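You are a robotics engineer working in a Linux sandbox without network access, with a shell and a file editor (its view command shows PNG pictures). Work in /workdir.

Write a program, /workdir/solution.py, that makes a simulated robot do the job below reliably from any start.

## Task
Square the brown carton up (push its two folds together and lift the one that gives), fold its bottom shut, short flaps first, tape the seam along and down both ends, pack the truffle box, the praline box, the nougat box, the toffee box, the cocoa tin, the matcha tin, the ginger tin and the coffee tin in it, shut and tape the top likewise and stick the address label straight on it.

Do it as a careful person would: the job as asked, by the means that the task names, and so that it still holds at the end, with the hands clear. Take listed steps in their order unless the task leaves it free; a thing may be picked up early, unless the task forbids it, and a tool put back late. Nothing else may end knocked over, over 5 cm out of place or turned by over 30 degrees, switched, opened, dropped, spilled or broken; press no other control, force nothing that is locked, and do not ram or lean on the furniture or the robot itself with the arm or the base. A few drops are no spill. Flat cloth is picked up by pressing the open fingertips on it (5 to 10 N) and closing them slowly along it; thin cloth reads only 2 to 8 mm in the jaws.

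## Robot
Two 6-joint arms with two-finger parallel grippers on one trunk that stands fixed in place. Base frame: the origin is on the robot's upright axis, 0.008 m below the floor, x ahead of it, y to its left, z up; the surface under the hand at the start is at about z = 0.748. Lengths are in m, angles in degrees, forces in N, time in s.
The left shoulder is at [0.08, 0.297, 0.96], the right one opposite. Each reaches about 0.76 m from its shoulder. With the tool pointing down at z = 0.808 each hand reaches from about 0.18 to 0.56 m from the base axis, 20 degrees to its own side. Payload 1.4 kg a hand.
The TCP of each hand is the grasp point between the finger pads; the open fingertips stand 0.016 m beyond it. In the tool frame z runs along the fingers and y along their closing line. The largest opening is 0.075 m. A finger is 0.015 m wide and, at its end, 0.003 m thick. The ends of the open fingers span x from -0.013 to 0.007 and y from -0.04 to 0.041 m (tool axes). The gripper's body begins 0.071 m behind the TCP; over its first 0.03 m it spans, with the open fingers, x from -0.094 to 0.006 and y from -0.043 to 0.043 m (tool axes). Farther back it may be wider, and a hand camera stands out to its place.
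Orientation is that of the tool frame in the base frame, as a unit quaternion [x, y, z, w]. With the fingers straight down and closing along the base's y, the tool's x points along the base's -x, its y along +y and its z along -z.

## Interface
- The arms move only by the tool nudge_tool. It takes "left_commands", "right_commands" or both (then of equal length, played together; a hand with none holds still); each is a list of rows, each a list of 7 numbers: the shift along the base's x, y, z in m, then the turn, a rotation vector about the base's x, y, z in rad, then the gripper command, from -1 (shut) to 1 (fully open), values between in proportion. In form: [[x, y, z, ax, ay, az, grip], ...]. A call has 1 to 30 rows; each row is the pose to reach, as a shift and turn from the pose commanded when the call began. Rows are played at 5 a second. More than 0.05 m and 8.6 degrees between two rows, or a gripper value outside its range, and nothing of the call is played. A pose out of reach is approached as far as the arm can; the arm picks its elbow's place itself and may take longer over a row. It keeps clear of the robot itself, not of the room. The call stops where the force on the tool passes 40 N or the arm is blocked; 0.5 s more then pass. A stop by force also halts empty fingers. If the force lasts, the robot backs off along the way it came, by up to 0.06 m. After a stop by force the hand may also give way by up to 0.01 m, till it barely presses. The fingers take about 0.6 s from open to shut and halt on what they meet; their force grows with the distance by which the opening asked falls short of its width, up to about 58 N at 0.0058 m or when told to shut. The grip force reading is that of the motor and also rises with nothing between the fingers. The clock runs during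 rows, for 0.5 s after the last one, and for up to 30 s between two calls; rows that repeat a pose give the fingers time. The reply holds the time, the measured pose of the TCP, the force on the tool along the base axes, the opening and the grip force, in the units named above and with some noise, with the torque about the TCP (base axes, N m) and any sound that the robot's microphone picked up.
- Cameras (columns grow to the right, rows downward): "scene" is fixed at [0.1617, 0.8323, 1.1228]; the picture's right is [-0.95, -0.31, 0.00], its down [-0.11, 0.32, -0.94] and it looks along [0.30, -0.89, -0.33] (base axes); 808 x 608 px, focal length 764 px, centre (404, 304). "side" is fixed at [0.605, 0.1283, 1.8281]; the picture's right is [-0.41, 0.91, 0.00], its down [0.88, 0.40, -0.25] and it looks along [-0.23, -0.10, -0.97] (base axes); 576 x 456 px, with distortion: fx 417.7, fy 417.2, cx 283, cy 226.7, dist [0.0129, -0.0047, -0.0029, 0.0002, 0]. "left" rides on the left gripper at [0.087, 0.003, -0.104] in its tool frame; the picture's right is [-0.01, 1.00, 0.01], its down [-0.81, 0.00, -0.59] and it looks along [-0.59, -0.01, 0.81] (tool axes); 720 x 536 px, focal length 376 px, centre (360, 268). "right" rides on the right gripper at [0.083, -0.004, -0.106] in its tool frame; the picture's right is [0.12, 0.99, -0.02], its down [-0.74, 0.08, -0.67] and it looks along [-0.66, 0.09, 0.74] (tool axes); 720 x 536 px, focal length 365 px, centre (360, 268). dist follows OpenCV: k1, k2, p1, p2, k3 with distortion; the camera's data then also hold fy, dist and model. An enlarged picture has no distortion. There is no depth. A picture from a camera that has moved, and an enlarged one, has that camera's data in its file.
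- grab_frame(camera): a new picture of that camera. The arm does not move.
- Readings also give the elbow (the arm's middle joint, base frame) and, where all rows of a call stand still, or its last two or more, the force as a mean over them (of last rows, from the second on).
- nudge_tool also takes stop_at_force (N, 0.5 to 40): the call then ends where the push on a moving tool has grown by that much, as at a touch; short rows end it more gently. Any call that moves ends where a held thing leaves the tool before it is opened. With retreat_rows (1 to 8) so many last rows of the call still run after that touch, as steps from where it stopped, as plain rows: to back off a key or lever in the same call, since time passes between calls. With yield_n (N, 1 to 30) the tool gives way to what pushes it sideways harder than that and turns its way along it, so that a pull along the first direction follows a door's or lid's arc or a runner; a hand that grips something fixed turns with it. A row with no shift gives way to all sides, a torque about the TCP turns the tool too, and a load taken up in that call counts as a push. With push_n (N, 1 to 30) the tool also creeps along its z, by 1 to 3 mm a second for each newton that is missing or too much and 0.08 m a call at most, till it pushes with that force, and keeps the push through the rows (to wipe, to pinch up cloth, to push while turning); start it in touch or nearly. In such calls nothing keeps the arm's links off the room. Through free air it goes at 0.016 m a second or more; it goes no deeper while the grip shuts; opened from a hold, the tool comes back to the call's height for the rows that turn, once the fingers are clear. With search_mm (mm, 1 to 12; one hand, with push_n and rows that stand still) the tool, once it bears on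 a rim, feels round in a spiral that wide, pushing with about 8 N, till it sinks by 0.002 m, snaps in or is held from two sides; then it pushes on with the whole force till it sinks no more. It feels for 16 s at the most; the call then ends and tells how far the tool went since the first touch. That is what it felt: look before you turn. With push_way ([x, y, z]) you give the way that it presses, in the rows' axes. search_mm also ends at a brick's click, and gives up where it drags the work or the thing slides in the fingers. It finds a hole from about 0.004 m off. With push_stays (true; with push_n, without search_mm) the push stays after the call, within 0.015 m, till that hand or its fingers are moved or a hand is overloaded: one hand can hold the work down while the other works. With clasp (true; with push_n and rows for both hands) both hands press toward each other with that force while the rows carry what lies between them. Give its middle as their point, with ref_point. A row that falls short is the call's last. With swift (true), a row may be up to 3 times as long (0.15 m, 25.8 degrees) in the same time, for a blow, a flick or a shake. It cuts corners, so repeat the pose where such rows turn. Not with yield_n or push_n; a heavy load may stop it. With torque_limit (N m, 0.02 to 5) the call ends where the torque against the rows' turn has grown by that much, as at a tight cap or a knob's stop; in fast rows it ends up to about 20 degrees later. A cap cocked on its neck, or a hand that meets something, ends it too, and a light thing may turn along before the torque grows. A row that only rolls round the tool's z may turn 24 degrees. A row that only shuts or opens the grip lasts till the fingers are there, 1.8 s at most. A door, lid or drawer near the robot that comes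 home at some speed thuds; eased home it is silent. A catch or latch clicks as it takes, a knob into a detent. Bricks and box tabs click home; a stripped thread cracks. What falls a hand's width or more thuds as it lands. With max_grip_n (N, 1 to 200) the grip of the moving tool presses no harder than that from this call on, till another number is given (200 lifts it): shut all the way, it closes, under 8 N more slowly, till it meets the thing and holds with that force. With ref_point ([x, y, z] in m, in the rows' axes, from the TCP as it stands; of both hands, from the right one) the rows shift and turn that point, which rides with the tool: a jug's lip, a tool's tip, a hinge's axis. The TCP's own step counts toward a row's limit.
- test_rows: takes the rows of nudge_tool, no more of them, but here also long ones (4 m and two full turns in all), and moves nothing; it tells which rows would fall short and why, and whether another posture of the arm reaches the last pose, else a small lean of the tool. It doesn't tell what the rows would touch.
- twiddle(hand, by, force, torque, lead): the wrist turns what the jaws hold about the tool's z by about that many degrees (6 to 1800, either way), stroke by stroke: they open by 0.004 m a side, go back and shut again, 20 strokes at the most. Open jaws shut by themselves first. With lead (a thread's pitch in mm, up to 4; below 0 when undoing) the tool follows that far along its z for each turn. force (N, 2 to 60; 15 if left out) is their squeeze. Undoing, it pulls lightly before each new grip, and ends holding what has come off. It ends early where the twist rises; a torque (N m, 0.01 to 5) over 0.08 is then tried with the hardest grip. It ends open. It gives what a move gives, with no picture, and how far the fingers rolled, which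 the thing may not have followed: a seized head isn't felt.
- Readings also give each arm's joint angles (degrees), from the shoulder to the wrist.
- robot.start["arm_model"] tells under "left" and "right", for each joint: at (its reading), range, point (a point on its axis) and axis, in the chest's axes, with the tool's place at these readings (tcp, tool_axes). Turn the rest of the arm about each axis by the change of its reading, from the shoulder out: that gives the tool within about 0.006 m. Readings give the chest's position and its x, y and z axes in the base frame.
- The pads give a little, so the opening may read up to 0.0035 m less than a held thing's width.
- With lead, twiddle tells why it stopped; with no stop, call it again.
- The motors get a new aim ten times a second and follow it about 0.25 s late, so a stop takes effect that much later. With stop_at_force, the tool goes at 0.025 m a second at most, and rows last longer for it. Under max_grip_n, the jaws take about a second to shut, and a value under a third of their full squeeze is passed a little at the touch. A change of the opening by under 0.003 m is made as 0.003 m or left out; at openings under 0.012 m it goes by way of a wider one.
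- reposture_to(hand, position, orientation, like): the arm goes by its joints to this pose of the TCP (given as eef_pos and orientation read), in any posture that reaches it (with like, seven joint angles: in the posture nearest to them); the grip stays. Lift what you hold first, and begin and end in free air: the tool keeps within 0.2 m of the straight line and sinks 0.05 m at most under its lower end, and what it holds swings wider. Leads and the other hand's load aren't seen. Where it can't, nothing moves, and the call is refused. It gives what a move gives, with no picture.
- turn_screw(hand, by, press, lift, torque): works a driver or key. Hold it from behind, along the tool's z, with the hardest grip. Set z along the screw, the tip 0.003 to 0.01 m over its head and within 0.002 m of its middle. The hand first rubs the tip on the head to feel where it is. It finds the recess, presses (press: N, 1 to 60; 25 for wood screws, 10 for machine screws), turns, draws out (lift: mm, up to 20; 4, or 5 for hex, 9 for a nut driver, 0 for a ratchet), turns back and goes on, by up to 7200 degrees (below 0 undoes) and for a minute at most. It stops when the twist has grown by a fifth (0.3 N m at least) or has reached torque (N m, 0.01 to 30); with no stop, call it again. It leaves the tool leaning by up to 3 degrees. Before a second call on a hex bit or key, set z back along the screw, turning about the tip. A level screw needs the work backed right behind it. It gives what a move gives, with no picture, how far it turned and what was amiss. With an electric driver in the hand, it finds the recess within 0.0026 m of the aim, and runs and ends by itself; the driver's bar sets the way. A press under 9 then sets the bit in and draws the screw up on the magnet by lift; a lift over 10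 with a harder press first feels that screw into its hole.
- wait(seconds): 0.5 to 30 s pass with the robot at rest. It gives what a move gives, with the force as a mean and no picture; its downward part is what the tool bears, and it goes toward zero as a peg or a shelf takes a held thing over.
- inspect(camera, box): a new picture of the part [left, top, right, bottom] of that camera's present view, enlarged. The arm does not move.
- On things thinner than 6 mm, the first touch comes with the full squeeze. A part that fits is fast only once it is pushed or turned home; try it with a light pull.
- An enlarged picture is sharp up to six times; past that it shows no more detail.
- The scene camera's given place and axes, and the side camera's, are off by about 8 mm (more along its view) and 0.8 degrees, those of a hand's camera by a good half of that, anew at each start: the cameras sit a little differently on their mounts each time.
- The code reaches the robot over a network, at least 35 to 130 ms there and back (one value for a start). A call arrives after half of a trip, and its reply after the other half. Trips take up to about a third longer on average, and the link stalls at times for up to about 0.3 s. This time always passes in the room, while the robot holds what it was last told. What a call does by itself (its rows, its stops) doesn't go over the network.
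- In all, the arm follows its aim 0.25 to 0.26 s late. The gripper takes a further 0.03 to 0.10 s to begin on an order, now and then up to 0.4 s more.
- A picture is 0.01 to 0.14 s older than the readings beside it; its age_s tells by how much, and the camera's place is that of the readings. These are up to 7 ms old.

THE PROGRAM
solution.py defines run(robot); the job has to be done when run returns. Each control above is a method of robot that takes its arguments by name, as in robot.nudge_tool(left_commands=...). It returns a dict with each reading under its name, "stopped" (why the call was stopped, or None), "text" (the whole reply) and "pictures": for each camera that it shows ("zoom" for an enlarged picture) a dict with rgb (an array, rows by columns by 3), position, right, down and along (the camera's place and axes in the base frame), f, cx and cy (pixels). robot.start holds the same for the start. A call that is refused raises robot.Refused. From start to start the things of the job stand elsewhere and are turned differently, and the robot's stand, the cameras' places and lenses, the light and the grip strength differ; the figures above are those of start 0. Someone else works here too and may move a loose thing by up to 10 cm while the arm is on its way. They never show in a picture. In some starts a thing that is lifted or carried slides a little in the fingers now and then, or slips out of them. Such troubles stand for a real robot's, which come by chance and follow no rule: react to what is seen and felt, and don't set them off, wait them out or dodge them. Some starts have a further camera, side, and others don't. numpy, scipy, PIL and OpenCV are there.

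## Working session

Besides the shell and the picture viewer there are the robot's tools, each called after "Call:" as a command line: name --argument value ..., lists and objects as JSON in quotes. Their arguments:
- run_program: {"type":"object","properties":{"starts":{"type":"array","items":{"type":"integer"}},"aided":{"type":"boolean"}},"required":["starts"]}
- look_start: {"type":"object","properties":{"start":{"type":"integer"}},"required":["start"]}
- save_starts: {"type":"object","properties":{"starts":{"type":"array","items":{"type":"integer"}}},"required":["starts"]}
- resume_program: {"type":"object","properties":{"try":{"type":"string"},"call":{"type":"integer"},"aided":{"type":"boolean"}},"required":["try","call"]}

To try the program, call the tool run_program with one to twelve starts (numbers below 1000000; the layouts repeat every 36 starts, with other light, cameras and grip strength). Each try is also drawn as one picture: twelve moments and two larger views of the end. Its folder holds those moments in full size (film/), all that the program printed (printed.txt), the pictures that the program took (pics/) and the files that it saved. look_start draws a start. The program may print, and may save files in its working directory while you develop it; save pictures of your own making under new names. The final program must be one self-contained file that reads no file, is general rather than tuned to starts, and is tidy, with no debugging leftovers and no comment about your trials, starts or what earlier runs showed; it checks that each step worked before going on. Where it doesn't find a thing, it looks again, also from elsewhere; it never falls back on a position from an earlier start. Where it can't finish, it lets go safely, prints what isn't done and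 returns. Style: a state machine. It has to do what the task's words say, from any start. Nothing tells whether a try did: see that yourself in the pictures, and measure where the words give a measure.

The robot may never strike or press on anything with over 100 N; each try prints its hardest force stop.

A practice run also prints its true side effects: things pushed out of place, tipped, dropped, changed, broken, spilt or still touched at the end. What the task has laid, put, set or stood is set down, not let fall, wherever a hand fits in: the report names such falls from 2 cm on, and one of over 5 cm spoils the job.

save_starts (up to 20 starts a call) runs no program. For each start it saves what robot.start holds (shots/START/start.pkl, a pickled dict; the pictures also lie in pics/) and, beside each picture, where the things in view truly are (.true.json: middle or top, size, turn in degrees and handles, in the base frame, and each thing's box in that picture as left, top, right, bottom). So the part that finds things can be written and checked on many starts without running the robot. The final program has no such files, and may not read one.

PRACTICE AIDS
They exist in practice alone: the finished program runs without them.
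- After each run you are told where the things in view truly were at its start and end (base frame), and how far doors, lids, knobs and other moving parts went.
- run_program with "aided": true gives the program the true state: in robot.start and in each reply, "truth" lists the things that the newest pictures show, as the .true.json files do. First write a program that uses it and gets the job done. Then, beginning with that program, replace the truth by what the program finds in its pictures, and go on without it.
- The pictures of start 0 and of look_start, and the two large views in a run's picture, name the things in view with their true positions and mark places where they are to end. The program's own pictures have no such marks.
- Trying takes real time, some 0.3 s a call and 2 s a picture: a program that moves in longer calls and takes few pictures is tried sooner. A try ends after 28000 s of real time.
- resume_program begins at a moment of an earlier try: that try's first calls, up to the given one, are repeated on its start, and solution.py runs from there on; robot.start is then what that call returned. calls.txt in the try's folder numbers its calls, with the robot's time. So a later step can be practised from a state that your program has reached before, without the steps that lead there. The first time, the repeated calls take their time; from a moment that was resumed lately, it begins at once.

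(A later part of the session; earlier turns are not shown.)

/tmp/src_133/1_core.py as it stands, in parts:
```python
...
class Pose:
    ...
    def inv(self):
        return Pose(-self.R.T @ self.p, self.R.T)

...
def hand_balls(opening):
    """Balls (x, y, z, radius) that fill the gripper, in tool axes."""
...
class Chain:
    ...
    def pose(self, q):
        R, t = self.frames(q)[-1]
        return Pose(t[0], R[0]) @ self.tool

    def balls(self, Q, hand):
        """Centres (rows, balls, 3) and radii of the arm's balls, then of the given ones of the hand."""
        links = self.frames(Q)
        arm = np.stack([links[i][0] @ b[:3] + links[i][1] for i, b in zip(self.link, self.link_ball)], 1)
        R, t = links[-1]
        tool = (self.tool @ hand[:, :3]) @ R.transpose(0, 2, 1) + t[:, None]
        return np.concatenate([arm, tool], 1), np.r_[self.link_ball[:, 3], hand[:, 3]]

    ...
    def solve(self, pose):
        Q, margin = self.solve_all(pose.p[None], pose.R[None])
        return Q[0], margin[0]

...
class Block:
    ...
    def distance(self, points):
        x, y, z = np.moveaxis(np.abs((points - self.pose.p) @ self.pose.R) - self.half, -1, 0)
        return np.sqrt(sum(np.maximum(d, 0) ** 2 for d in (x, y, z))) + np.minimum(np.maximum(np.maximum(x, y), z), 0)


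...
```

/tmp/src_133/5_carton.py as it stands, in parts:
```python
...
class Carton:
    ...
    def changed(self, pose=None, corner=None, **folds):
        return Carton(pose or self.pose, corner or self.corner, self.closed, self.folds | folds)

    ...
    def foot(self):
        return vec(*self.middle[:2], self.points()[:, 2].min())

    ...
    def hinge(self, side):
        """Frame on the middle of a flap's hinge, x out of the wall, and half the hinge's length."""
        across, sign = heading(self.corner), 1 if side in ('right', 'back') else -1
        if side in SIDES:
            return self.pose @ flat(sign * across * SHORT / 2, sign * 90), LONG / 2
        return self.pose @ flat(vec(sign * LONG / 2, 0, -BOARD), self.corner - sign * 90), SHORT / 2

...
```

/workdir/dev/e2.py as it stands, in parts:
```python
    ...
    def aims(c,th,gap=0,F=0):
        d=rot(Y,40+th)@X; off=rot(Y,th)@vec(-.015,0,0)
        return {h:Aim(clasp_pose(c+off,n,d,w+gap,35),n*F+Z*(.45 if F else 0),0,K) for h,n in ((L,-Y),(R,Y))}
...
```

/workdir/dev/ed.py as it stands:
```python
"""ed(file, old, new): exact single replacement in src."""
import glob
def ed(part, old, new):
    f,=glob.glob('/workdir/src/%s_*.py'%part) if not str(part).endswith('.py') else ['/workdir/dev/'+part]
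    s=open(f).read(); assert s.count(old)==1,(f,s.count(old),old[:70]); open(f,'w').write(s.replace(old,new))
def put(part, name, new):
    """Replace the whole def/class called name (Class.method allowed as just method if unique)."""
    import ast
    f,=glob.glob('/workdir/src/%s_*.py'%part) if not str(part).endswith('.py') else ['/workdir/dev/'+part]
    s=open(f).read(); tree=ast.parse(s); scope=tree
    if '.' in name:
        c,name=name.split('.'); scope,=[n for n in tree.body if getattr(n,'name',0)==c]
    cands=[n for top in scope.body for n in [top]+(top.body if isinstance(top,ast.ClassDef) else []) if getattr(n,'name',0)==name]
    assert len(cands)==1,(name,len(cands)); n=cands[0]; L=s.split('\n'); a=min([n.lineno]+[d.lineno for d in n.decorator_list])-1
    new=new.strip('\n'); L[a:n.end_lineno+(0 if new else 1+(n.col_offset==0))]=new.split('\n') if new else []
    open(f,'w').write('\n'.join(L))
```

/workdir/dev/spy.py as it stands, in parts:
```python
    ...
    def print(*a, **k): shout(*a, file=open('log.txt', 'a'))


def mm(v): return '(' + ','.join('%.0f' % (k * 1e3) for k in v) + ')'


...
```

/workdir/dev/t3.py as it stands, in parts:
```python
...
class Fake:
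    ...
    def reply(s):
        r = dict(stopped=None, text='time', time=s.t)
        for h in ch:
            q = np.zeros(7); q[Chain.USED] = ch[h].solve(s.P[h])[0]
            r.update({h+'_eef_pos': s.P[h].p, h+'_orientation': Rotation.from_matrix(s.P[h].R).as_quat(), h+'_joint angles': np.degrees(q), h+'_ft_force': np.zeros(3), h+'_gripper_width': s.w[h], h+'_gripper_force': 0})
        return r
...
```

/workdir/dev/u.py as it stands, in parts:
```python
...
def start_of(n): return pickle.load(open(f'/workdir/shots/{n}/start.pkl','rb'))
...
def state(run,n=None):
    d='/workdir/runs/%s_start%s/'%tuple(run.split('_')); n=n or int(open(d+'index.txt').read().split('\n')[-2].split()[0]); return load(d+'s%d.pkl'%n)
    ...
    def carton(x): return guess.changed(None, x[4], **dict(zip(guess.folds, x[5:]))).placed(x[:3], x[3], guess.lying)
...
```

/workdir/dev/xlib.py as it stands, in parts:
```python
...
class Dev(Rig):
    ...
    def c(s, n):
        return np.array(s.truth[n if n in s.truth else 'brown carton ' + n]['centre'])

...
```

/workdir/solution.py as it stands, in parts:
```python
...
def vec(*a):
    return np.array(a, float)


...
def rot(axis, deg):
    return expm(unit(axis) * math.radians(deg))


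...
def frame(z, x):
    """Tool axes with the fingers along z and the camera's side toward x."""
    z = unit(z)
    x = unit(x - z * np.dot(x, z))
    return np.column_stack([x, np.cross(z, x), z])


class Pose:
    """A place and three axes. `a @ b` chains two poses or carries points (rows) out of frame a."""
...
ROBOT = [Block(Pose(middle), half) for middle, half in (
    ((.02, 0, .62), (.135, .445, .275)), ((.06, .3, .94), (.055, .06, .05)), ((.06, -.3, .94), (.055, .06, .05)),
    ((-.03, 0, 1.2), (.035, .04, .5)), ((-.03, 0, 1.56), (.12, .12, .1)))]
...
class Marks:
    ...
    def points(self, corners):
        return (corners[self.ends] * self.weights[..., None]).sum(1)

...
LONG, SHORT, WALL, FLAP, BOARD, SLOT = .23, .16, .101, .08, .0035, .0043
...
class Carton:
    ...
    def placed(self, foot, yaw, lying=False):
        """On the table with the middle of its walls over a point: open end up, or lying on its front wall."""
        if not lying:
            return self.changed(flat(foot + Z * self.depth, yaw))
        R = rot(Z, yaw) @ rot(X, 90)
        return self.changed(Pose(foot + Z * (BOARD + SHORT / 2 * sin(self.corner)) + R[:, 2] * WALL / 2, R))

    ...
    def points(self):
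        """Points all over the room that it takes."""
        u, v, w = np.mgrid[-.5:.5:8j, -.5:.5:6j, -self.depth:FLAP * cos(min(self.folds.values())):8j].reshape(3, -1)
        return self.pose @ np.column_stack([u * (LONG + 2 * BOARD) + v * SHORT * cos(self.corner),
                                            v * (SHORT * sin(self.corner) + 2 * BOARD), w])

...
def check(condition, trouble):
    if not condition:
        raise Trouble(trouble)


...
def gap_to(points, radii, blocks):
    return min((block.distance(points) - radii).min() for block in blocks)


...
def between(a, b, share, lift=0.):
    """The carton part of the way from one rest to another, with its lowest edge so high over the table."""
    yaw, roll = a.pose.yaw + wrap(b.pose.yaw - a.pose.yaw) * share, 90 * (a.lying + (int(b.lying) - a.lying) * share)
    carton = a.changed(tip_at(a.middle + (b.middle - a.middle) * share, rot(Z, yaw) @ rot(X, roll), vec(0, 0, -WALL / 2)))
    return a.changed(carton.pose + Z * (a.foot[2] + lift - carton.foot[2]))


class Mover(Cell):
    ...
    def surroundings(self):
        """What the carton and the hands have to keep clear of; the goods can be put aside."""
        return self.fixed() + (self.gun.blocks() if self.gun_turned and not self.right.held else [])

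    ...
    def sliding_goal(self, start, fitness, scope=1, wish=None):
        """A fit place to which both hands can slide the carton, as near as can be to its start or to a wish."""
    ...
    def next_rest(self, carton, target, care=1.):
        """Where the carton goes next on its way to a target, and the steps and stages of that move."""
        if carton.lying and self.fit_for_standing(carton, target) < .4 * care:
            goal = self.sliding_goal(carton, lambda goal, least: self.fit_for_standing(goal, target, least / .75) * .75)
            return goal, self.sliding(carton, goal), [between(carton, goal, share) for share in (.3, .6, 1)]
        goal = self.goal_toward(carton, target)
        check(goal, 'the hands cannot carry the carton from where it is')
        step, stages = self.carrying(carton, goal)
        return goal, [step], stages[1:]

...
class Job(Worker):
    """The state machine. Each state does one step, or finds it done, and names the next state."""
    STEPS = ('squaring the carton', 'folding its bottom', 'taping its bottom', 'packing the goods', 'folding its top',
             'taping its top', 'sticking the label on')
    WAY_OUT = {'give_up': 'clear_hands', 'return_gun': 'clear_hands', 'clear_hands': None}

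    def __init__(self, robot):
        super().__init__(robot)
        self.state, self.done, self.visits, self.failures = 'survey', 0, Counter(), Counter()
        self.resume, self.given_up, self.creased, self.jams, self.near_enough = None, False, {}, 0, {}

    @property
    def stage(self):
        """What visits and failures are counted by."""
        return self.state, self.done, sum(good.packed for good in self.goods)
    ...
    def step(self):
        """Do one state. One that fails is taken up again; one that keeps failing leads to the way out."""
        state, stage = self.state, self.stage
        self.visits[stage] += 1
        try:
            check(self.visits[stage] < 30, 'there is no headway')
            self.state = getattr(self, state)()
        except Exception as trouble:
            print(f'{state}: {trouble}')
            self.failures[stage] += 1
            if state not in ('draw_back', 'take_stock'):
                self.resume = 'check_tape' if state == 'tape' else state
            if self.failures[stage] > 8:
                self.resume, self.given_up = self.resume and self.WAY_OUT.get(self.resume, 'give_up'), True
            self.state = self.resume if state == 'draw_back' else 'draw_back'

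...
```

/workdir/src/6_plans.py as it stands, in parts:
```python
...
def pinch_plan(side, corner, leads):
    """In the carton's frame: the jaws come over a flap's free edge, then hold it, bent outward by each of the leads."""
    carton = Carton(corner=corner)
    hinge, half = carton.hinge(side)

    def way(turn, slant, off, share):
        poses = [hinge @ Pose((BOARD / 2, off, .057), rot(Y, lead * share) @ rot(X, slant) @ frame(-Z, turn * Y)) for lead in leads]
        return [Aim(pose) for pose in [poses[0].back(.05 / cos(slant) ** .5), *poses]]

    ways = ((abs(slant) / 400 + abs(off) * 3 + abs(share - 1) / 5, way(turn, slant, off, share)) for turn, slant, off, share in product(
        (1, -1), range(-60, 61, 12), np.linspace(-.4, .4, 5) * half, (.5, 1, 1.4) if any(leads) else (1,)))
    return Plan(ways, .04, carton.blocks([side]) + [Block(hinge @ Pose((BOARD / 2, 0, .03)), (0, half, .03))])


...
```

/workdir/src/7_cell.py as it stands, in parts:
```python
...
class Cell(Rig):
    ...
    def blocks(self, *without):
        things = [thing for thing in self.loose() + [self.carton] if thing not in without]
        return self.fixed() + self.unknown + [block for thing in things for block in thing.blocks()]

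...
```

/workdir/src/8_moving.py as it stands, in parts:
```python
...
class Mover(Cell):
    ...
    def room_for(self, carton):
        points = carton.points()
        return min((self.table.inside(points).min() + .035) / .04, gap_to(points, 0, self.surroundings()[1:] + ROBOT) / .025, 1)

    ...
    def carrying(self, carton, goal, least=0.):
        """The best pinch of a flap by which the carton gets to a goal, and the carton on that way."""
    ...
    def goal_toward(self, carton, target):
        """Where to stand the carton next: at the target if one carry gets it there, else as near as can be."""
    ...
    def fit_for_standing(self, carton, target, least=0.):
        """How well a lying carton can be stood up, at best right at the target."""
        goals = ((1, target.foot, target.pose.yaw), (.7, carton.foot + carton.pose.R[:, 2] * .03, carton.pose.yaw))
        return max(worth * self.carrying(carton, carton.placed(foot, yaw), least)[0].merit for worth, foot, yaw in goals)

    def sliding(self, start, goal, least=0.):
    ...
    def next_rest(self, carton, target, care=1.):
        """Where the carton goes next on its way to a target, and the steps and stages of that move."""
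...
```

```bash
cd /workdir; sed -n '/^class Step/,/^def pick_best/p' src/6_plans.py; grep -n "def hand_balls" -A16 src/1_core.py; timeout 40 dev/q <<'E'
from u import *
job=state('135_636',148); c=job.carton
t=time.time(); goal,steps,stages=job.next_rest(c,job.beyond,1); s=steps[0]
print(time.time()-t, mm(goal.foot),goal.pose.yaw,s.merit,s.arm.name)
h=c.hinge('back')[0].inv()
for a in s.aims[:2]: p=h@a.pose; print(mm(p.p),p.R.round(2).tolist())
b=hand_balls(.045); P=s.aims[1].pose@b[:,:3]
for i,k in enumerate(c.blocks()): d=k.distance(P)-b[:,3]; print(i,round(d.min()*1e3),mm(b[d.argmin()]))
print('elbow gap',[round(float((k.distance(s.arm.balls(s.arm.solve(s.aims[1].pose)[0])[:,:3])-s.arm.balls(s.arm.solve(s.aims[1].pose)[0])[:,3]).min()*1e3)) for k in c.blocks()])
job=state('135_636',266); c=job.carton
print(mm(c.foot),c.pose.yaw,c.corner,'stand',job.fit_for_standing(c,job.beyond),'room',job.room_for(c),'slide',[s.merit for s in job.sliding(c,c)])
t=time.time(); g=job.goal_toward(c,job.beyond); print(time.time()-t, g and (mm(g.foot),g.pose.yaw,job.carrying(c,g)[0].merit))
E
```

```text
class Step:
    """One hand's way through a step. Its merit is 1 at best, and 0 or less where it can't be done."""

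    def __init__(self, merit=-1., arm=None, aims=(), hand=None):
        self.merit, self.arm, self.aims, self.hand = merit, arm, aims, hand

    @cached_property
    def balls(self):
        return self.arm.balls(np.array([self.arm.solve(aim.pose)[0] for aim in self.aims]), self.hand)

    @property
    def swept(self):
        """Centres and radii of all the room that the arm needs on the way."""
        centres, radii = self.balls
        return centres.reshape(1, -1, 3), np.tile(radii, len(centres))


class Plan:
    """All the ways (a cost and aims each) in which a hand could do a step, in a frame that is placed later."""

    def __init__(self, ways, opening=0, near=(), load=None):
        costs, self.ways = zip(*ways)
        self.P, self.R = (np.array([[getattr(aim.pose, part) for aim in way] for way in self.ways]) for part in 'pR')
        self.hand, self.near = hand_balls(opening), near
        room = np.ones(len(costs))
        for block in near:
            centres = self.P[:, :, None] + self.hand[:, :3] @ self.R.swapaxes(2, 3)
            room = np.minimum(room, ease((block.distance(centres) - self.hand[:, 3])[..., 8:].min((1, 2))))
        self.kept = np.flatnonzero(room > 0)
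        self.P, self.R, self.room, self.worth = (k[self.kept] for k in (self.P, self.R, room, np.exp(-np.array(costs))))
        self.hand = self.hand if load is None else np.vstack([self.hand, load])

    def best(self, arm, frames, blocks, other=None, least=0.):
        """The best way for an arm, with the plan's frame in one place or in one for each aim."""
        frames = frames if isinstance(frames, list) else [frames] * self.P.shape[1]
        p, R = np.array([f.p for f in frames]), np.array([f.R for f in frames])
        Q, margin = arm.chain.solve_all(((R @ self.P[..., None])[..., 0] + p).reshape(-1, 3), (R @ self.R).reshape(-1, 3, 3))
        Q, bound = Q.reshape(-1, len(frames), 6), np.minimum(margin.reshape(-1, len(frames)).min(1) / 16, self.room)
        order, space, chosen = np.argsort(-bound * self.worth), Space(arm.chain, self.hand, blocks, other), None
        for start in range(0, len(order), 12):
            some = order[start:start + 12]
            if bound[some[0]] * self.worth[some[0]] <= least:
                break
            gaps = space.gaps(Q[some].reshape(-1, 6)).reshape(len(some), -1).min(1)
            centres, radii = arm.chain.balls(Q[some].reshape(-1, 6), NOWHERE)
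            centres = (centres.reshape(len(some), len(frames), -1, 3) - p[:, None]) @ R
            for block in self.near:
                gaps = np.minimum(gaps, (block.distance(centres) - radii).min((1, 2)))
            merits = np.minimum(bound[some], ease(gaps)) * self.worth[some]
            if merits.max() > least:
                least, chosen = float(merits.max()), self.ways[self.kept[some[merits.argmax()]]]
        return Step(least, arm, [aim.within(f) for aim, f in zip(chosen, frames)], self.hand) if chosen else Step()


def finest(steps):
    return max(steps, key=lambda step: step.merit)


def pick_best(choices, merit, enough=1.):
120:def hand_balls(opening):
121-    """Balls (x, y, z, radius) that fill the gripper, in tool axes."""
122-    balls = []
123-    for z, xs, out, r in ((.011, (-.008, .002), .002, .005), (0, (-.009, .001), .003, .007),
124-                          (-.018, (-.022, -.002), .005, .010), (-.038, (-.048, -.026, -.005), .008, .013),
125-                          (-.058, (-.082, -.055, -.03, -.007), .011, .014)):
126-        balls += [(x, s * (opening / 2 + out), z, r) for x in xs for s in (1, -1)]
127-    balls += [(x, y, -.086, .023) for x in (-.075, -.044, -.013) for y in (-.024, .024)]
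128-    balls += [(-.044, 0, -.125, .04), (-.044, 0, -.166, .042), (.095, 0, -.118, .019)]
129-    balls += [(x, 0, -.125, .009) for x in (.01, .03, .05, .07)]
130-    return np.array(balls)
131-
132-
133-class Chain:
134-    """One arm: base yaw, three pitch joints, wrist yaw and roll."""
135-    USED = [0, 1, 3, 4, 5, 6]
136-    LEVEL = np.radians([0, 0, 90, 0, 90, 0])
0.20746874809265137 (423,-130,738) -46.0 0.6371090555557286 right
(23,-14,97) [[0.28, -0.88, -0.38], [-0.81, -0.0, -0.59], [0.52, 0.47, -0.71]]
(1,-47,57) [[0.28, -0.88, -0.38], [-0.81, -0.0, -0.59], [0.52, 0.47, -0.71]]
0 70 (2,-24,11,5)
1 36 (2,24,11,5)
2 67 (-82,-34,-58,14)
3 29 (-75,24,-86,23)
4 118 (-82,34,-58,14)
5 95 (-82,34,-58,14)
6 31 (-8,-24,11,5)
7 -8 (-75,24,-86,23)Traceback (most recent call last):
  File "/tmp/last_q.py", line 9, in <module>
    print('elbow gap',[round(float((k.distance(s.arm.balls(s.arm.solve(s.aims[1].pose)[0])[:,:3])-s.arm.balls(s.arm.solve(s.aims[1].pose)[0])[:,3]).min()*1e3)) for k in c.blocks()])
                                               ~~~~~~~~~~~~~~~~~~~~~~~~~~~~~~~~~~~~~~~~~~~^^^^^^
TypeError: tuple indices must be integers or slices, not tuple
```

View /workdir/runs/135_start636/film.png

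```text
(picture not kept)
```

```bash
cd /workdir; cp -r src /tmp/src_135; cp /tmp/solution_133.py solution.py; grep -n "time" src/[0-9]*.py | head; sed -n '/^class Rig/,/def play/p' src/2_rig.py; cat dev/dr.sh src/mk.sh; grep -n "def call" -A8 dev/dry.py; grep -n "def __init__" -A10 dev/dry.py; timeout 40 dev/q <<'E'
from u import *
for turn in (1,-1):
  for slant in (-36,-24,24,36):
    print(turn,slant,mm(Pose((BOARD/2,0,.057),rot(Y,28)@rot(X,slant)@frame(-Z,turn*Y))@vec(-.094,0,-.071)))
job=state('135_636',266); c=job.carton
print(mm(c.foot),c.pose.yaw,c.corner,'stand',job.fit_for_standing(c,job.beyond),'room',job.room_for(c),'slide',[s.merit for s in job.sliding(c,c)])
print('gap',[round(gap_to(c.points(),0,[b])*1e3) for b in job.surroundings()[1:]+ROBOT])
for f,y in (((.43,-.1),-70),((.43,-.13),-55),((.46,-.07),-70),((.46,-.04),-85)):
    g=c.placed(vec(*f,job.table.z),y,True); print(f,y,job.room_for(g),job.fit_for_standing(g,job.beyond),[s.merit for s in job.sliding(c,g)])
E
```

```text
src/2_rig.py:288:    times = np.cumsum([0, *(lengths / pace[1:])])
src/2_rig.py:289:    return list(np.transpose([np.interp(np.linspace(0, times[-1], int(times[-1]) + 2)[1:], times, joint) for joint in Q.T]))
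src/6_plans.py:89:    """Of (worth, choice) pairs, the choice for which worth times merit(choice, least) is most, or None."""
class Rig:
    """Both arms and the cameras."""

    def __init__(self, robot, model):
        self.robot, self.heard = robot, []
        self.left, self.right = self.arms = [Arm(name, model[name], robot.start) for name in ('left', 'right')]

    def other(self, arm):
        return self.right if arm is self.left else self.left

    def call(self, name, **arguments):
        try:
            reply = getattr(self.robot, name)(**arguments)
        except self.robot.Refused as refusal:
            raise Trouble(f'{name} was refused: {refusal}')
        self.heard += [line[7:] for line in reply['text'].split('\n') if line.startswith('heard: ')]
        if 'left_eef_pos' in reply:
            for arm in self.arms:
                arm.read(reply)
        return reply

    def play(self, rows, **options):
#!/bin/bash
cd /workdir/dev; a=(); b=(); i=0; for n in ${@:-1 2 4 7 9 10 11 13 14 15 16 17}; do if ((i++%2)); then a+=($n); else b+=($n); fi; done
: > /tmp/d1.txt; ([ ${#a[@]} -gt 0 ] && timeout 550 python3 dry.py ${a[@]} > /tmp/d1.txt 2>&1 &  timeout 550 python3 dry.py ${b[@]} > /tmp/d2.txt 2>&1; wait); cat /tmp/d1.txt /tmp/d2.txt | sed -E 's/ [a-z_]*:(1.0|0.[6-9])(\/[0-9]s)?//g; s/0\././g' | cut -c1-420
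#!/bin/sh
# mk.sh            -> clean final program
# mk.sh 'python'   -> with the development layer and these extra lines
cd /workdir; cat src/[0-9]*.py > solution.py
if [ $# -gt 0 ]; then cat dev/spy.py >> solution.py; printf '%s\n' "$@" >> solution.py; fi
python3 -m py_compile solution.py
6:    def __init__(s,n):
7-        s.start=dict(start_of(n)); s.t=0
8-        s.P={h:Pose(s.start[h+'_eef_pos'],Rotation.from_quat(s.start[h+'_orientation']).as_matrix()) for h in ('left','right')}; s.w={h:.075 for h in s.P}
9-    def nudge_tool(s,**k):
10-        r=dict(stopped=None,text='heard: rip')
11-        for h in s.P:
12-            if h+'_commands' in k:
13-                c=k[h+'_commands'][-1]; n=len(k[h+'_commands'])
14-                s.P[h]=Pose(s.P[h].p+c[:3],expm(c[3:6])@s.P[h].R); s.w[h]=(c[6]+1)/2*.075
15-            r.update({h+'_eef_pos':s.P[h].p,h+'_orientation':Rotation.from_matrix(s.P[h].R).as_quat(),h+'_ft_force':np.zeros(3),h+'_gripper_width':max(s.w[h],s.job.want.get(h,0)),h+'_gripper_force':0})
16-        s.t+=n*.2+.7
--
21:    def __init__(s,n,lay):
22-        s.want={}; f=Fake(n); f.job=s; super().__init__(f); s.lay=lay; s.out=[]
23-    def calibrate(s):
24-        L=s.lay; s.table=Table.__new__(Table); s.table.pose=flat(*L['table']); s.table.z=L['carton'][2]
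25-        s.carton=Carton(corner=2).placed(L['carton'][:3],L['carton'][3],True); return [],(18 if abs(s.table.pose.yaw)>20 else 50)
26-    def adjust(s,*a): pass
27-    def peer(s,arm=None): return s.look(arm)
28-    def find(s,t,views,*a): t.pose=flat((*s.lay[t.name.replace('tape ','').replace('label ','')][0][:2],s.table.z),s.lay[t.name.replace('tape ','').replace('label ','')][1]); return True
29-    def relocate(s,t,arm,g): t.pose=g; s.want.clear(); s.out.append('D'); return True
30-    def bare_spots(s): return 0
31-    def review_goods(s): list(s.tour(s.left,np.mean([g.pose.p for g in s.waiting()],0)))
1 -36 (55,-34,157)
1 -24 (50,-57,148)
1 24 (14,-115,81)
1 36 (3,-118,59)
-1 -36 (3,118,59)
-1 -24 (14,115,81)
-1 24 (50,57,148)
-1 36 (55,34,157)
(359,-162,738) -55.105660653020465 48.29755796379019 stand -0.7 room -1.8941528129542715 slide [0.3154356691031316, -1.0]
gap [169, 203, 268, 242, 242, 322, 325, -2, 334, 117, 158, 612]
(0.43, -0.1) -70 0.3368013437283074 0.40348359475606205 [0.3154356691031316, -1.0]
(0.43, -0.13) -55 -0.15732141966633625 0.1286617623464904 [0.3154356691031316, -1.0]
(0.46, -0.07) -70 1 0.6692354199087985 [0.3154356691031316, -1.0]
(0.46, -0.04) -85 1 0.7435956320107617 [0.015152140011236789, -1.0]
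```

```bash
cd /workdir; timeout 60 dev/q <<'E'
from ed import *
ed(6,'''    """In the carton's frame: the jaws come over a flap's free edge, then hold it, bent outward by each of the leads."""''','''    """In the carton's frame: the jaws come over a flap's free edge, then hold it, bent outward by each of the leads.

    At a lying carton the hand slants only so far that the wide side of its body stays off that edge.
    """''')
ed(6,'''(.5, 1, 1.4) if any(leads) else (1,)))''','''(.5, 1, 1.4) if any(leads) else (1,))
        if turn * slant < 30 or not any(leads))''')
E
timeout 60 dev/q <<'E'
from u import *
job=state('135_636',148); c=job.carton
for dx,dy,dyaw,corner in ((0,0,0,60),(.005,-.012,0,61),(0,-.01,0,66),(0,0,0,74),(-.01,.01,2,58)):
    k=c.changed(None,corner).placed(c.foot+(dx,dy,0),c.pose.yaw+dyaw,True)
    goal,steps,stages=job.next_rest(k,job.beyond,1); s=steps[0]; p=k.hinge('back')[0].inv()@s.aims[1].pose
    print(goal.lying,mm(goal.foot),round(goal.pose.yaw),round(s.merit,2),s.arm.name,mm(p@vec(-.094,0,-.071)))
E
for s in 59 635 743; do echo == $s; grep -v "bare 0\|slip (\|held thing left\| off (\|draw_back\|take_stock ->" runs/135_start$s/log.txt | sed -n '/= pack -> stand/,$p' | cut -c1-135 | grep -v "^= fold -> fold\|^= stand -> stand" | head -32; done; echo == 23; grep -v "bare 0\|slip (\|draw_back\|take_stock ->" runs/135_start23/log.txt | sed -n '/= label -> return/,$p' | cut -c1-135 | head -24
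```

```text
True (430,-100,738) -75 0.84 left (-68,262,-141)
True (430,-100,738) -75 0.84 left (-70,259,-142)
True (430,-100,738) -75 0.83 left (-76,247,-142)
False (423,-130,738) -46 0.52 right (11,69,82)
True (430,-100,738) -73 0.84 left (-66,266,-141)
== 59
= pack -> stand #868 1470s cpu117
  #882 see 1.07 (476,-74,54) y-44 UP c90 f3/-1/1/2 | T(471,-71,53) y-44 t90 c88 f-0/-1/1/1
  #897 see 1.07 (461,-86,54) y-40 UP c90 f3/0/2/2 | T(458,-82,53) y-40 t90 c88 f-0/0/1/1
= stand -> fold #897 1520s cpu128
  #919 see 1.06 (476,-87,54) y-40 UP c90 f66/1/2/-0 | T(472,-84,53) y-40 t90 c88 f67/0/0/1
  #943 see 1.08 (476,-85,53) y-40 UP c90 f66/65/1/-2 | T(472,-82,53) y-40 t90 c88 f67/70/0/0
  #962 see 1.08 (471,-77,53) y-40 UP c90 f93/65/1/-1 | T(467,-77,53) y-40 t90 c88 f95/70/0/0
  #977 see 1.09 (468,-79,54) y-41 UP c90 f93/78/1/-1 | T(465,-76,53) y-41 t90 c88 f95/78/0/0
  #1004 see 1.12 (469,-79,54) y-41 UP c90 f93/78/31/-1 | T(466,-76,53) y-41 t90 c88 f95/86/26/-0
fold: the hands cannot keep the left flap down
  #1011 see 1.14 (469,-77,54) y-41 UP c90 f93/78/31/-1 | T(466,-76,53) y-41 t90 c88 f95/86/26/-0
fold: the hands cannot keep the left flap down
  #1018 see 1.14 (468,-77,54) y-41 UP c90 f93/78/31/-1 | T(466,-76,53) y-41 t90 c88 f95/86/26/-0
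fold: the hands cannot keep the left flap down
  #1025 see 1.13 (468,-77,54) y-41 UP c90 f93/78/31/-1 | T(466,-76,53) y-41 t90 c88 f95/86/26/-0
  #1042 see 1.14 (470,-77,54) y-41 UP c90 f93/78/39/-2 | T(466,-76,53) y-41 t90 c88 f95/88/34/-0
  #1065 see 1.12 (476,-88,54) y-42 UP c90 f93/78/39/10 | T(472,-85,53) y-42 t90 c88 f95/88/34/14
  #1087 see 1.15 (482,-99,54) y-43 UP c90 f93/78/39/12 | T(477,-96,53) y-43 t90 c88 f95/88/34/16
  #1107 see 1.15 (488,-108,54) y-45 UP c90 f93/78/38/41 | T(484,-105,53) y-45 t90 c88 f95/88/34/39
= fold -> tape #1107 1827s cpu174
  #1125 see 1.16 (466,-82,54) y-39 UP c90 f93/78/39/40 | T(463,-80,53) y-39 t90 c88 f95/88/34/38
= tape -> tape #1125 1851s cpu175
tape: the tape gun slid in the jaws
  #1142 see 1.07 (465,-82,54) y-39 UP c90 f93/78/39/40 | T(463,-80,53) y-39 t90 c88 f95/88/34/38?
  #1154 see 1.15 (466,-81,54) y-39 UP c90 f93/78/38/40 | T(463,-80,53) y-39 t90 c88 f95/88/34/38
= check_tape -> fold #1154 1912s cpu180
= fold -> tape #1154 1912s cpu180
tape: the tape gun slid in the jaws
  #1172 see 1.09 (464,-82,54) y-40 UP c90 f93/78/39/40 | T(463,-80,53) y-39 t90 c88 f95/88/34/38?
  #1184 see 1.16 (466,-82,54) y-39 UP c90 f93/78/39/40 | T(463,-80,53) y-39 t90 c88 f95/88/34/38
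= check_tape -> fold #1184 1975s cpu184
= fold -> tape #1184 1975s cpu185
== 635
= pack -> stand #1246 2203s cpu169
  #1262 see 1.10 (486,-91,53) y-42 UP c90 f-2/3/1/-4 | T(411,-111,53) y-42 t90 c88 f1/-0/1/-0?
  #1276 see 1.12 (487,-92,54) y-43 UP c90 f-2/3/1/-3 | T(410,-109,53) y-42 t90 c88 f1/-1/1/-1?
  #1293 see 1.12 (487,-91,54) y-43 UP c90 f-1/3/1/-3 | T(411,-109,53) y-42 t90 c88 f1/-1/1/-1?
  #1310 see 1.11 (486,-91,54) y-44 UP c90 f-1/4/1/-2 | T(410,-108,53) y-43 t90 c88 f1/-1/1/-1?
  #1326 see 1.10 (490,-90,54) y-43 UP c90 f-1/2/1/-3 | T(413,-108,53) y-42 t90 c88 f1/-2/1/-2?
  #1343 see 1.10 (486,-87,54) y-43 UP c90 f-1/3/1/-3 | T(411,-107,53) y-42 t90 c88 f1/-1/1/-1?
= stand -> fold #1343 2357s cpu204
  #1359 see 1.13 (484,-88,54) y-44 UP c90 f-1/3/1/-2 | T(409,-107,53) y-43 t90 c88 f1/-1/1/-1?
  #1374 see 1.12 (485,-88,54) y-43 UP c90 f-1/3/1/-2 | T(410,-107,53) y-43 t90 c88 f1/-1/1/-1?
  #1388 see 1.12 (486,-88,54) y-43 UP c90 f-1/3/1/-2 | T(410,-107,53) y-43 t90 c88 f1/-1/1/-1?
  #1402 see 1.12 (487,-88,54) y-43 UP c90 f-1/3/1/-2 | T(411,-107,53) y-42 t90 c88 f1/-1/1/-1?
  #1417 see 1.12 (488,-88,54) y-43 UP c90 f-1/3/1/-2 | T(411,-107,53) y-43 t90 c88 f1/-1/1/-1?
  #1433 see 1.11 (490,-88,54) y-42 UP c90 f-1/2/1/-3 | T(413,-107,53) y-42 t90 c88 f1/-1/1/-1?
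  #1457 see 1.09 (500,-85,52) y-38 UP c90 f65/2/4/-4 | T(499,-83,53) y-38 t90 c88 f66/-1/0/-3?
  #1480 see 1.14 (499,-85,53) y-39 UP c90 f65/65/-0/-3 | T(499,-83,53) y-38 t90 c88 f66/70/0/-3?
  #1495 see 1.14 (496,-80,54) y-39 UP c90 f93/65/-1/-3 | T(496,-78,53) y-38 t90 c88 f91/70/0/-3?
  #1510 see 1.13 (492,-79,54) y-41 UP c90 f93/78/-1/-3 | T(492,-77,53) y-40 t90 c88 f91/78/0/-3?
  #1520 CONF 0.57 (496,-80,53) y-40 UP c90 f93/78/-1/-2 | T(492,-77,53) y-40 t90 c88 f91/82/0/-3?
fold: the carton has shifted
  #1527 see 1.13 (493,-77,53) y-41 UP c90 f93/78/3/-3 | T(492,-77,53) y-40 t90 c88 f91/78/0/-3?
  #1554 see 1.15 (494,-80,53) y-40 UP c90 f93/78/44/-3 | T(499,-76,53) y-39 t90 c88 f91/89/42/-3?
  #1577 see 1.13 (501,-94,52) y-42 UP c90 f92/78/45/8 | T(500,-94,53) y-41 t90 c88 f91/88/42/10?
  #1599 see 1.15 (508,-104,53) y-44 UP c90 f92/78/45/46 | T(508,-104,53) y-43 t90 c88 f91/89/42/44?
= fold -> tape #1599 2758s cpu266
  #1613 see 1.16 (484,-80,53) y-39 UP c90 f92/79/45/46 | T(483,-78,53) y-39 t90 c88 f91/89/42/44?
= tape -> tape #1613 2779s cpu267
  #1627 CONF 0.63 (480,-83,54) y-42 UP c90 f92/79/44/46 | T(441,-45,53) y-62 t90 c88 f90/89/42/44?
tape: the carton has shifted
  #1633 see 1.16 (420,-37,53) y-62 UP c90 f92/79/45/43 | T(441,-45,53) y-62 t90 c88 f90/89/42/44?
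  #1648 see 1.21 (419,-35,51) y-62 UP c90 f92/79/43/44 | T(441,-45,53) y-62 t90 c88 f90/89/42/44?
= check_tape -> fold #1648 2851s cpu272
== 743
= pack -> stand #974 1731s cpu179
  #989 see 1.15 (492,-86,54) y-42 UP c90 f2/-0/-1/0 | T(486,-84,53) y-41 t90 c88 f0/-0/-1/1?
  #1005 see 1.12 (495,-90,54) y-43 UP c90 f3/-0/-1/0 | T(488,-85,53) y-41 t90 c88 f0/-0/-1/1?
  #1020 see 1.12 (496,-90,54) y-43 UP c90 f3/-0/-1/1 | T(489,-86,53) y-42 t90 c88 f0/-0/-1/1?
  #1034 see 1.12 (497,-92,54) y-43 UP c90 f3/-1/-1/1 | T(490,-87,53) y-42 t90 c88 f0/-0/-1/1?
  #1048 see 1.13 (497,-94,54) y-44 UP c90 f3/-1/-1/1 | T(490,-88,53) y-43 t90 c88 f0/-1/-1/1?
  #1063 see 1.15 (502,-90,54) y-41 UP c90 f3/-2/-1/1 | T(496,-84,53) y-40 t90 c88 f0/-2/-1/1
= stand -> fold #1063 1873s cpu200
  #1085 see 1.14 (517,-90,54) y-39 UP c90 f65/-2/-2/1 | T(513,-86,53) y-38 t90 c88 f67/-2/-1/1
  #1108 see 1.14 (516,-90,54) y-40 UP c90 f65/65/-1/0 | T(512,-85,53) y-39 t90 c88 f67/71/-1/0
  #1125 see 1.16 (515,-85,54) y-40 UP c90 f93/65/-1/-0 | T(511,-80,53) y-39 t90 c88 f97/71/-1/0
  #1142 see 1.15 (518,-88,54) y-42 UP c90 f93/93/-1/-0 | T(514,-83,53) y-41 t90 c88 f97/96/-1/0
  #1163 see 1.15 (519,-86,54) y-42 UP c90 f93/93/45/-0 | T(514,-83,53) y-41 t90 c88 f97/96/44/0
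  #1186 see 1.18 (533,-82,53) y-44 UP c90 f93/93/44/47 | T(528,-78,53) y-43 t90 c88 f97/96/44/46
  #1202 see 1.16 (496,-87,54) y-40 UP c90 f93/93/45/48 | T(492,-85,53) y-39 t90 c88 f97/96/43/46
= fold -> tape #1202 2062s cpu213
  #1216 CONF 0.67 (492,-78,54) y-40 UP c90 f93/93/45/48 | T(474,-77,53) y-63 t90 c88 f97/96/43/46?
tape: the carton has shifted
  #1222 see 1.21 (439,-48,53) y-64 UP c90 f93/93/45/48 | T(474,-77,53) y-63 t90 c88 f97/96/43/46?
  #1244 see 1.07 (431,-36,53) y-66 UP c90 f93/93/44/47 | T(427,-33,53) y-65 t90 c88 f97/96/44/46?
= check_tape -> fold #1244 2140s cpu229
  !! 1245 slide.travel stopped in row 20 (right hand): the force on the tool passed its limit at 40 N (the readings are from after the 
fold: an arm was stopped on its way: stopped in row 20 (right hand): the force on the tool passed its limit at 40 N (the readings are f
  #1254 see 1.10 (428,-35,53) y-67 UP c90 f93/93/44/46 | T(427,-33,53) y-65 t90 c88 f97/96/44/46?
  !! 1267 see_carton.travel None ['the right forearm leant on something, up to 6 N']
  #1270 see 1.22 (501,-84,54) y-42 UP c90 f93/93/45/47 | T(497,-81,53) y-41 t90 c88 f97/96/44/46
= fold -> tape #1270 2194s cpu236
  !! 1271 grasp.travel stopped in row 20 (right hand): the arm was blocked (forearm on something outside); the commanded pose is now th
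tape: an arm was stopped on its way: stopped in row 20 (right hand): the arm was blocked (forearm on something outside); the commanded 
  #1279 see 1.22 (501,-84,54) y-42 UP c90 f93/93/45/48 | T(497,-81,53) y-41 t90 c88 f97/96/44/46
  #1283 see 1.21 (501,-84,54) y-42 UP c90 f93/93/45/48 | T(497,-81,53) y-41 t90 c88 f97/96/44/46
= check_tape -> fold #1283 2214s cpu237
== 23
= label -> return_gun #1367 2370s cpu209
  #1371 see 1.11 (460,-99,54) y-88 UP c90 f90/90/90/91 | T(457,-99,62) y-87 t90 c88 f91/95/90/90?
  !! 1384 slide.back_off None ['stopped in row 2 (right hand): the held thing left the tool; the commanded pose is now the']
  #1388 see 1.13 (462,-98,54) y-87 UP c90 f90/91/90/91 | T(459,-98,62) y-86 t90 c88 f91/95/90/90?
= return_gun -> return_gun #1388 2415s cpu230
  #1392 see 1.12 (462,-98,54) y-87 UP c90 f90/91/89/90 | T(459,-98,62) y-86 t90 c88 f91/95/90/90?
  #1406 see 1.12 (460,-97,54) y-87 UP c90 f90/91/90/91 | T(459,-97,62) y-86 t90 c88 f91/95/90/90?
= return_gun -> return_gun #1406 2458s cpu250
  #1410 see 1.11 (461,-96,54) y-87 UP c90 f90/91/90/90 | T(459,-97,62) y-86 t90 c88 f91/95/90/90?
  !! 1418 return_gun.slide None ['stopped in row 2 (right hand): the held thing left the tool; the commanded pose is now the']
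  #1426 see 1.12 (460,-100,54) y-87 UP c90 f90/91/89/91 | T(458,-100,62) y-86 t90 c88 f91/95/90/90?
= return_gun -> return_gun #1426 2503s cpu271
  #1430 see 1.13 (460,-100,54) y-87 UP c90 f90/91/90/91 | T(458,-100,62) y-86 t90 c88 f91/95/90/90?
  #1444 see 1.13 (461,-96,54) y-87 UP c90 f90/92/89/91 | T(459,-96,62) y-86 t90 c88 f91/95/90/90?
= return_gun -> return_gun #1444 2546s cpu288
  #1448 see 1.12 (462,-95,54) y-87 UP c90 f90/92/89/91 | T(459,-96,62) y-86 t90 c88 f91/95/90/90?
  !! 1461 slide.back_off None ['stopped in row 3 (right hand): the held thing left the tool; the commanded pose is now the']
  #1465 see 1.13 (462,-99,54) y-87 UP c90 f90/92/89/91 | T(460,-98,62) y-86 t90 c88 f91/95/90/90?
= return_gun -> return_gun #1465 2588s cpu306
  #1469 see 1.13 (462,-98,54) y-87 UP c90 f90/92/89/91 | T(460,-98,62) y-86 t90 c88 f91/95/90/90?
  #1484 see 1.13 (459,-96,54) y-87 UP c90 f90/92/89/90 | T(459,-97,62) y-86 t90 c88 f91/95/90/90?
= return_gun -> return_gun #1484 2628s cpu326
  #1488 see 1.12 (460,-96,54) y-87 UP c90 f90/92/89/90 | T(459,-97,62) y-86 t90 c88 f91/95/90/90?
  !! 1501 slide.back_off None ['stopped in row 4 (right hand): the held thing left the tool; the commanded pose is now the']
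```

```bash
cd /workdir; timeout 60 dev/q <<'E'
from u import *
job=state('135_636',148); c=job.carton; T=job.beyond
for corner,yaw in ((60,-75),(60,-78),(60,-72),(66,-75)):
  print('corner',corner,yaw)
  for y in (-.115,-.1,-.085):
    row=[]
    for x in (.41,.42,.426,.43,.44,.45):
        k=c.changed(None,corner).placed(vec(x,y,c.foot[2]),yaw,True)
        row.append('%5.2f/%5.2f'%(job.fit_for_standing(k,T),job.carrying(k,k.placed(T.foot,T.pose.yaw))[0].merit))
    print(y,' '.join(row))
E
```

```text
corner 60 -75
-0.115  0.37/ 0.37  0.36/ 0.36  0.36/ 0.36  0.35/ 0.35  0.59/ 0.59  0.76/ 0.76
-0.1  0.35/ 0.35  0.34/ 0.34  0.34/ 0.34  0.34/ 0.34  0.70/ 0.70  0.76/ 0.76
-0.085  0.34/ 0.34  0.33/ 0.33  0.32/ 0.32  0.32/ 0.32  0.77/ 0.77  0.76/ 0.76
corner 60 -78
-0.115  0.36/ 0.36  0.35/ 0.35  0.34/ 0.34  0.34/ 0.34  0.59/ 0.59  0.76/ 0.76
-0.1  0.34/ 0.34  0.33/ 0.33  0.33/ 0.33  0.32/ 0.32  0.64/ 0.64  0.76/ 0.76
-0.085  0.32/ 0.32  0.31/ 0.31  0.31/ 0.31  0.30/ 0.30  0.64/ 0.64  0.76/ 0.76
corner 60 -72
-0.115  0.35/ 0.35  0.34/ 0.34  0.34/ 0.34  0.51/ 0.51  0.62/ 0.62  0.76/ 0.76
-0.1  0.37/ 0.37  0.36/ 0.36  0.35/ 0.35  0.51/ 0.51  0.72/ 0.72  0.76/ 0.76
-0.085  0.35/ 0.35  0.34/ 0.34  0.33/ 0.33  0.51/ 0.51  0.78/ 0.78  0.76/ 0.76
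corner 66 -75
-0.115  0.30/ 0.30  0.30/ 0.30  0.36/ 0.36  0.51/ 0.51  0.79/ 0.79  0.76/ 0.76
-0.1  0.28/ 0.28  0.34/ 0.34  0.49/ 0.49  0.51/ 0.51  0.82/ 0.82  0.82/ 0.82
-0.085  0.26/ 0.26  0.34/ 0.34  0.54/ 0.54  0.59/ 0.59  0.82/ 0.82  0.82/ 0.82
```

```bash
cd /workdir; timeout 60 dev/q <<'E'
from ed import *
ed(8,'''        if carton.lying and self.fit_for_standing(carton, target) < .4 * care:
            goal = self.sliding_goal(carton, lambda goal, least: self.fit_for_standing(goal, target, least / .75) * .75)
            return goal, self.sliding(carton, goal), [between(carton, goal, share) for share in (.3, .6, 1)]
''','''        merit = self.fit_for_standing(carton, target) if carton.lying else 1
        if merit < .4 * care:
            goal = self.sliding_goal(carton, lambda goal, least: self.fit_for_standing(goal, target, least / .75) * .75)
            if merit < .2 or self.fit_for_standing(goal, target) > merit * 1.2:
                return goal, self.sliding(carton, goal), [between(carton, goal, share) for share in (.3, .6, 1)]
''')
ed(2,'''        self.robot, self.heard = robot, []
''','''        self.robot, self.heard, self.time = robot, [], 0
''')
ed(2,'''        if 'left_eef_pos' in reply:
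''','''        self.time = reply.get('time', self.time)
        if 'left_eef_pos' in reply:
''')
ed(91,''''clear_hands': None}
''',''''clear_hands': None}
    PATIENCE = 2600
''')
ed(91,'''one that keeps failing leads to the way out."""
        state, stage = self.state, self.stage
''','''one that keeps failing, or a job that drags on, leads to the way out."""
        state, stage, late = self.state, self.stage, self.time > self.PATIENCE
''')
ed(91,''''there is no headway')
''',''''there is no headway')
            check(not late or state in (*self.WAY_OUT, 'draw_back'), 'the job has taken too long')
''')
ed(91,'''            if self.failures[stage] > 8:''','''            if late or self.failures[stage] > 8:''')
E
src/mk.sh; cp solution.py /tmp/solution_136.py
(timeout 50 dev/dr.sh 24 > /tmp/dr24.txt &) ; timeout 40 dev/q <<'E'
from u import *
print(repr(start_of(1)['time']))
job=state('135_636',148); c=job.carton
goal,steps,stages=job.next_rest(c,job.beyond,1); s=steps[0]; h=c.hinge('back')[0].inv(); p=h@s.aims[1].pose
print(goal.lying,mm(goal.foot),round(goal.pose.yaw),round(s.merit,2),s.arm.name,mm(p.p),p.R.round(2).tolist(),mm(p@vec(-.094,0,-.071)))
print('joint margins',[round(s.arm.solve(a.pose)[1]) for a in s.aims])
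C,r=s.balls
for i,k in enumerate(stages[:1]+stages): print(i,[round(float((b.distance(C[i])-r).min()*1e3)) for b in k.blocks()],round(gap_to(C[i][3:],r[3:],job.surroundings())*1e3))
E
for i in $(seq 45); do [ -s /tmp/dr24.txt ] && break; sleep 1; done; cat /tmp/dr24.txt
```

```text
0.0
False (423,-130,738) -46 0.34 right (1,-47,57) [[0.19, -0.88, -0.43], [-0.91, -0.0, -0.41], [0.36, 0.47, -0.81]] (14,68,81)
joint margins [15, 12, 30, 37, 29, 16, 7, 12]
0 [94, 32, 88, 15, 93, 36, 75, 7] 115
1 [42, -4, 60, 13, 49, 12, 43, -4] 92
2 [43, 3, 56, 8, 59, 30, 31, -20] 159
3 [45, 6, 58, 10, 66, 41, 26, -30] 204
4 [50, 7, 66, 17, 76, 51, 28, -33] 234
5 [55, 7, 79, 28, 83, 54, 37, -26] 245
6 [67, 5, 101, 42, 93, 54, 57, -13] 237
24 ok cpu 34 sim 1720 g g GUN1(.25,-.67,-4) g g prepare:.3/13s C(.43,-.13,-46) stand:.5 g S(.43,-.13,-76) turn_over:.4/5s C(.40,.04,-96) C(.42,.05,-120) g g pack:.3 C(.48,-.13,-44)
```

```bash
cd /workdir; cmp solution.py /tmp/solution_136.py && grep -c "Spy\|truth" solution.py; cp -r src /tmp/src_136; (setsid nice -n 19 bash -c 'for g in "0 7" "8 15" "16 23" "25 30" "31 35"; do dev/dr.sh $(seq $g); done > /tmp/dry_all.txt 2>&1' >/dev/null 2>&1 &)
```

```text
0
```

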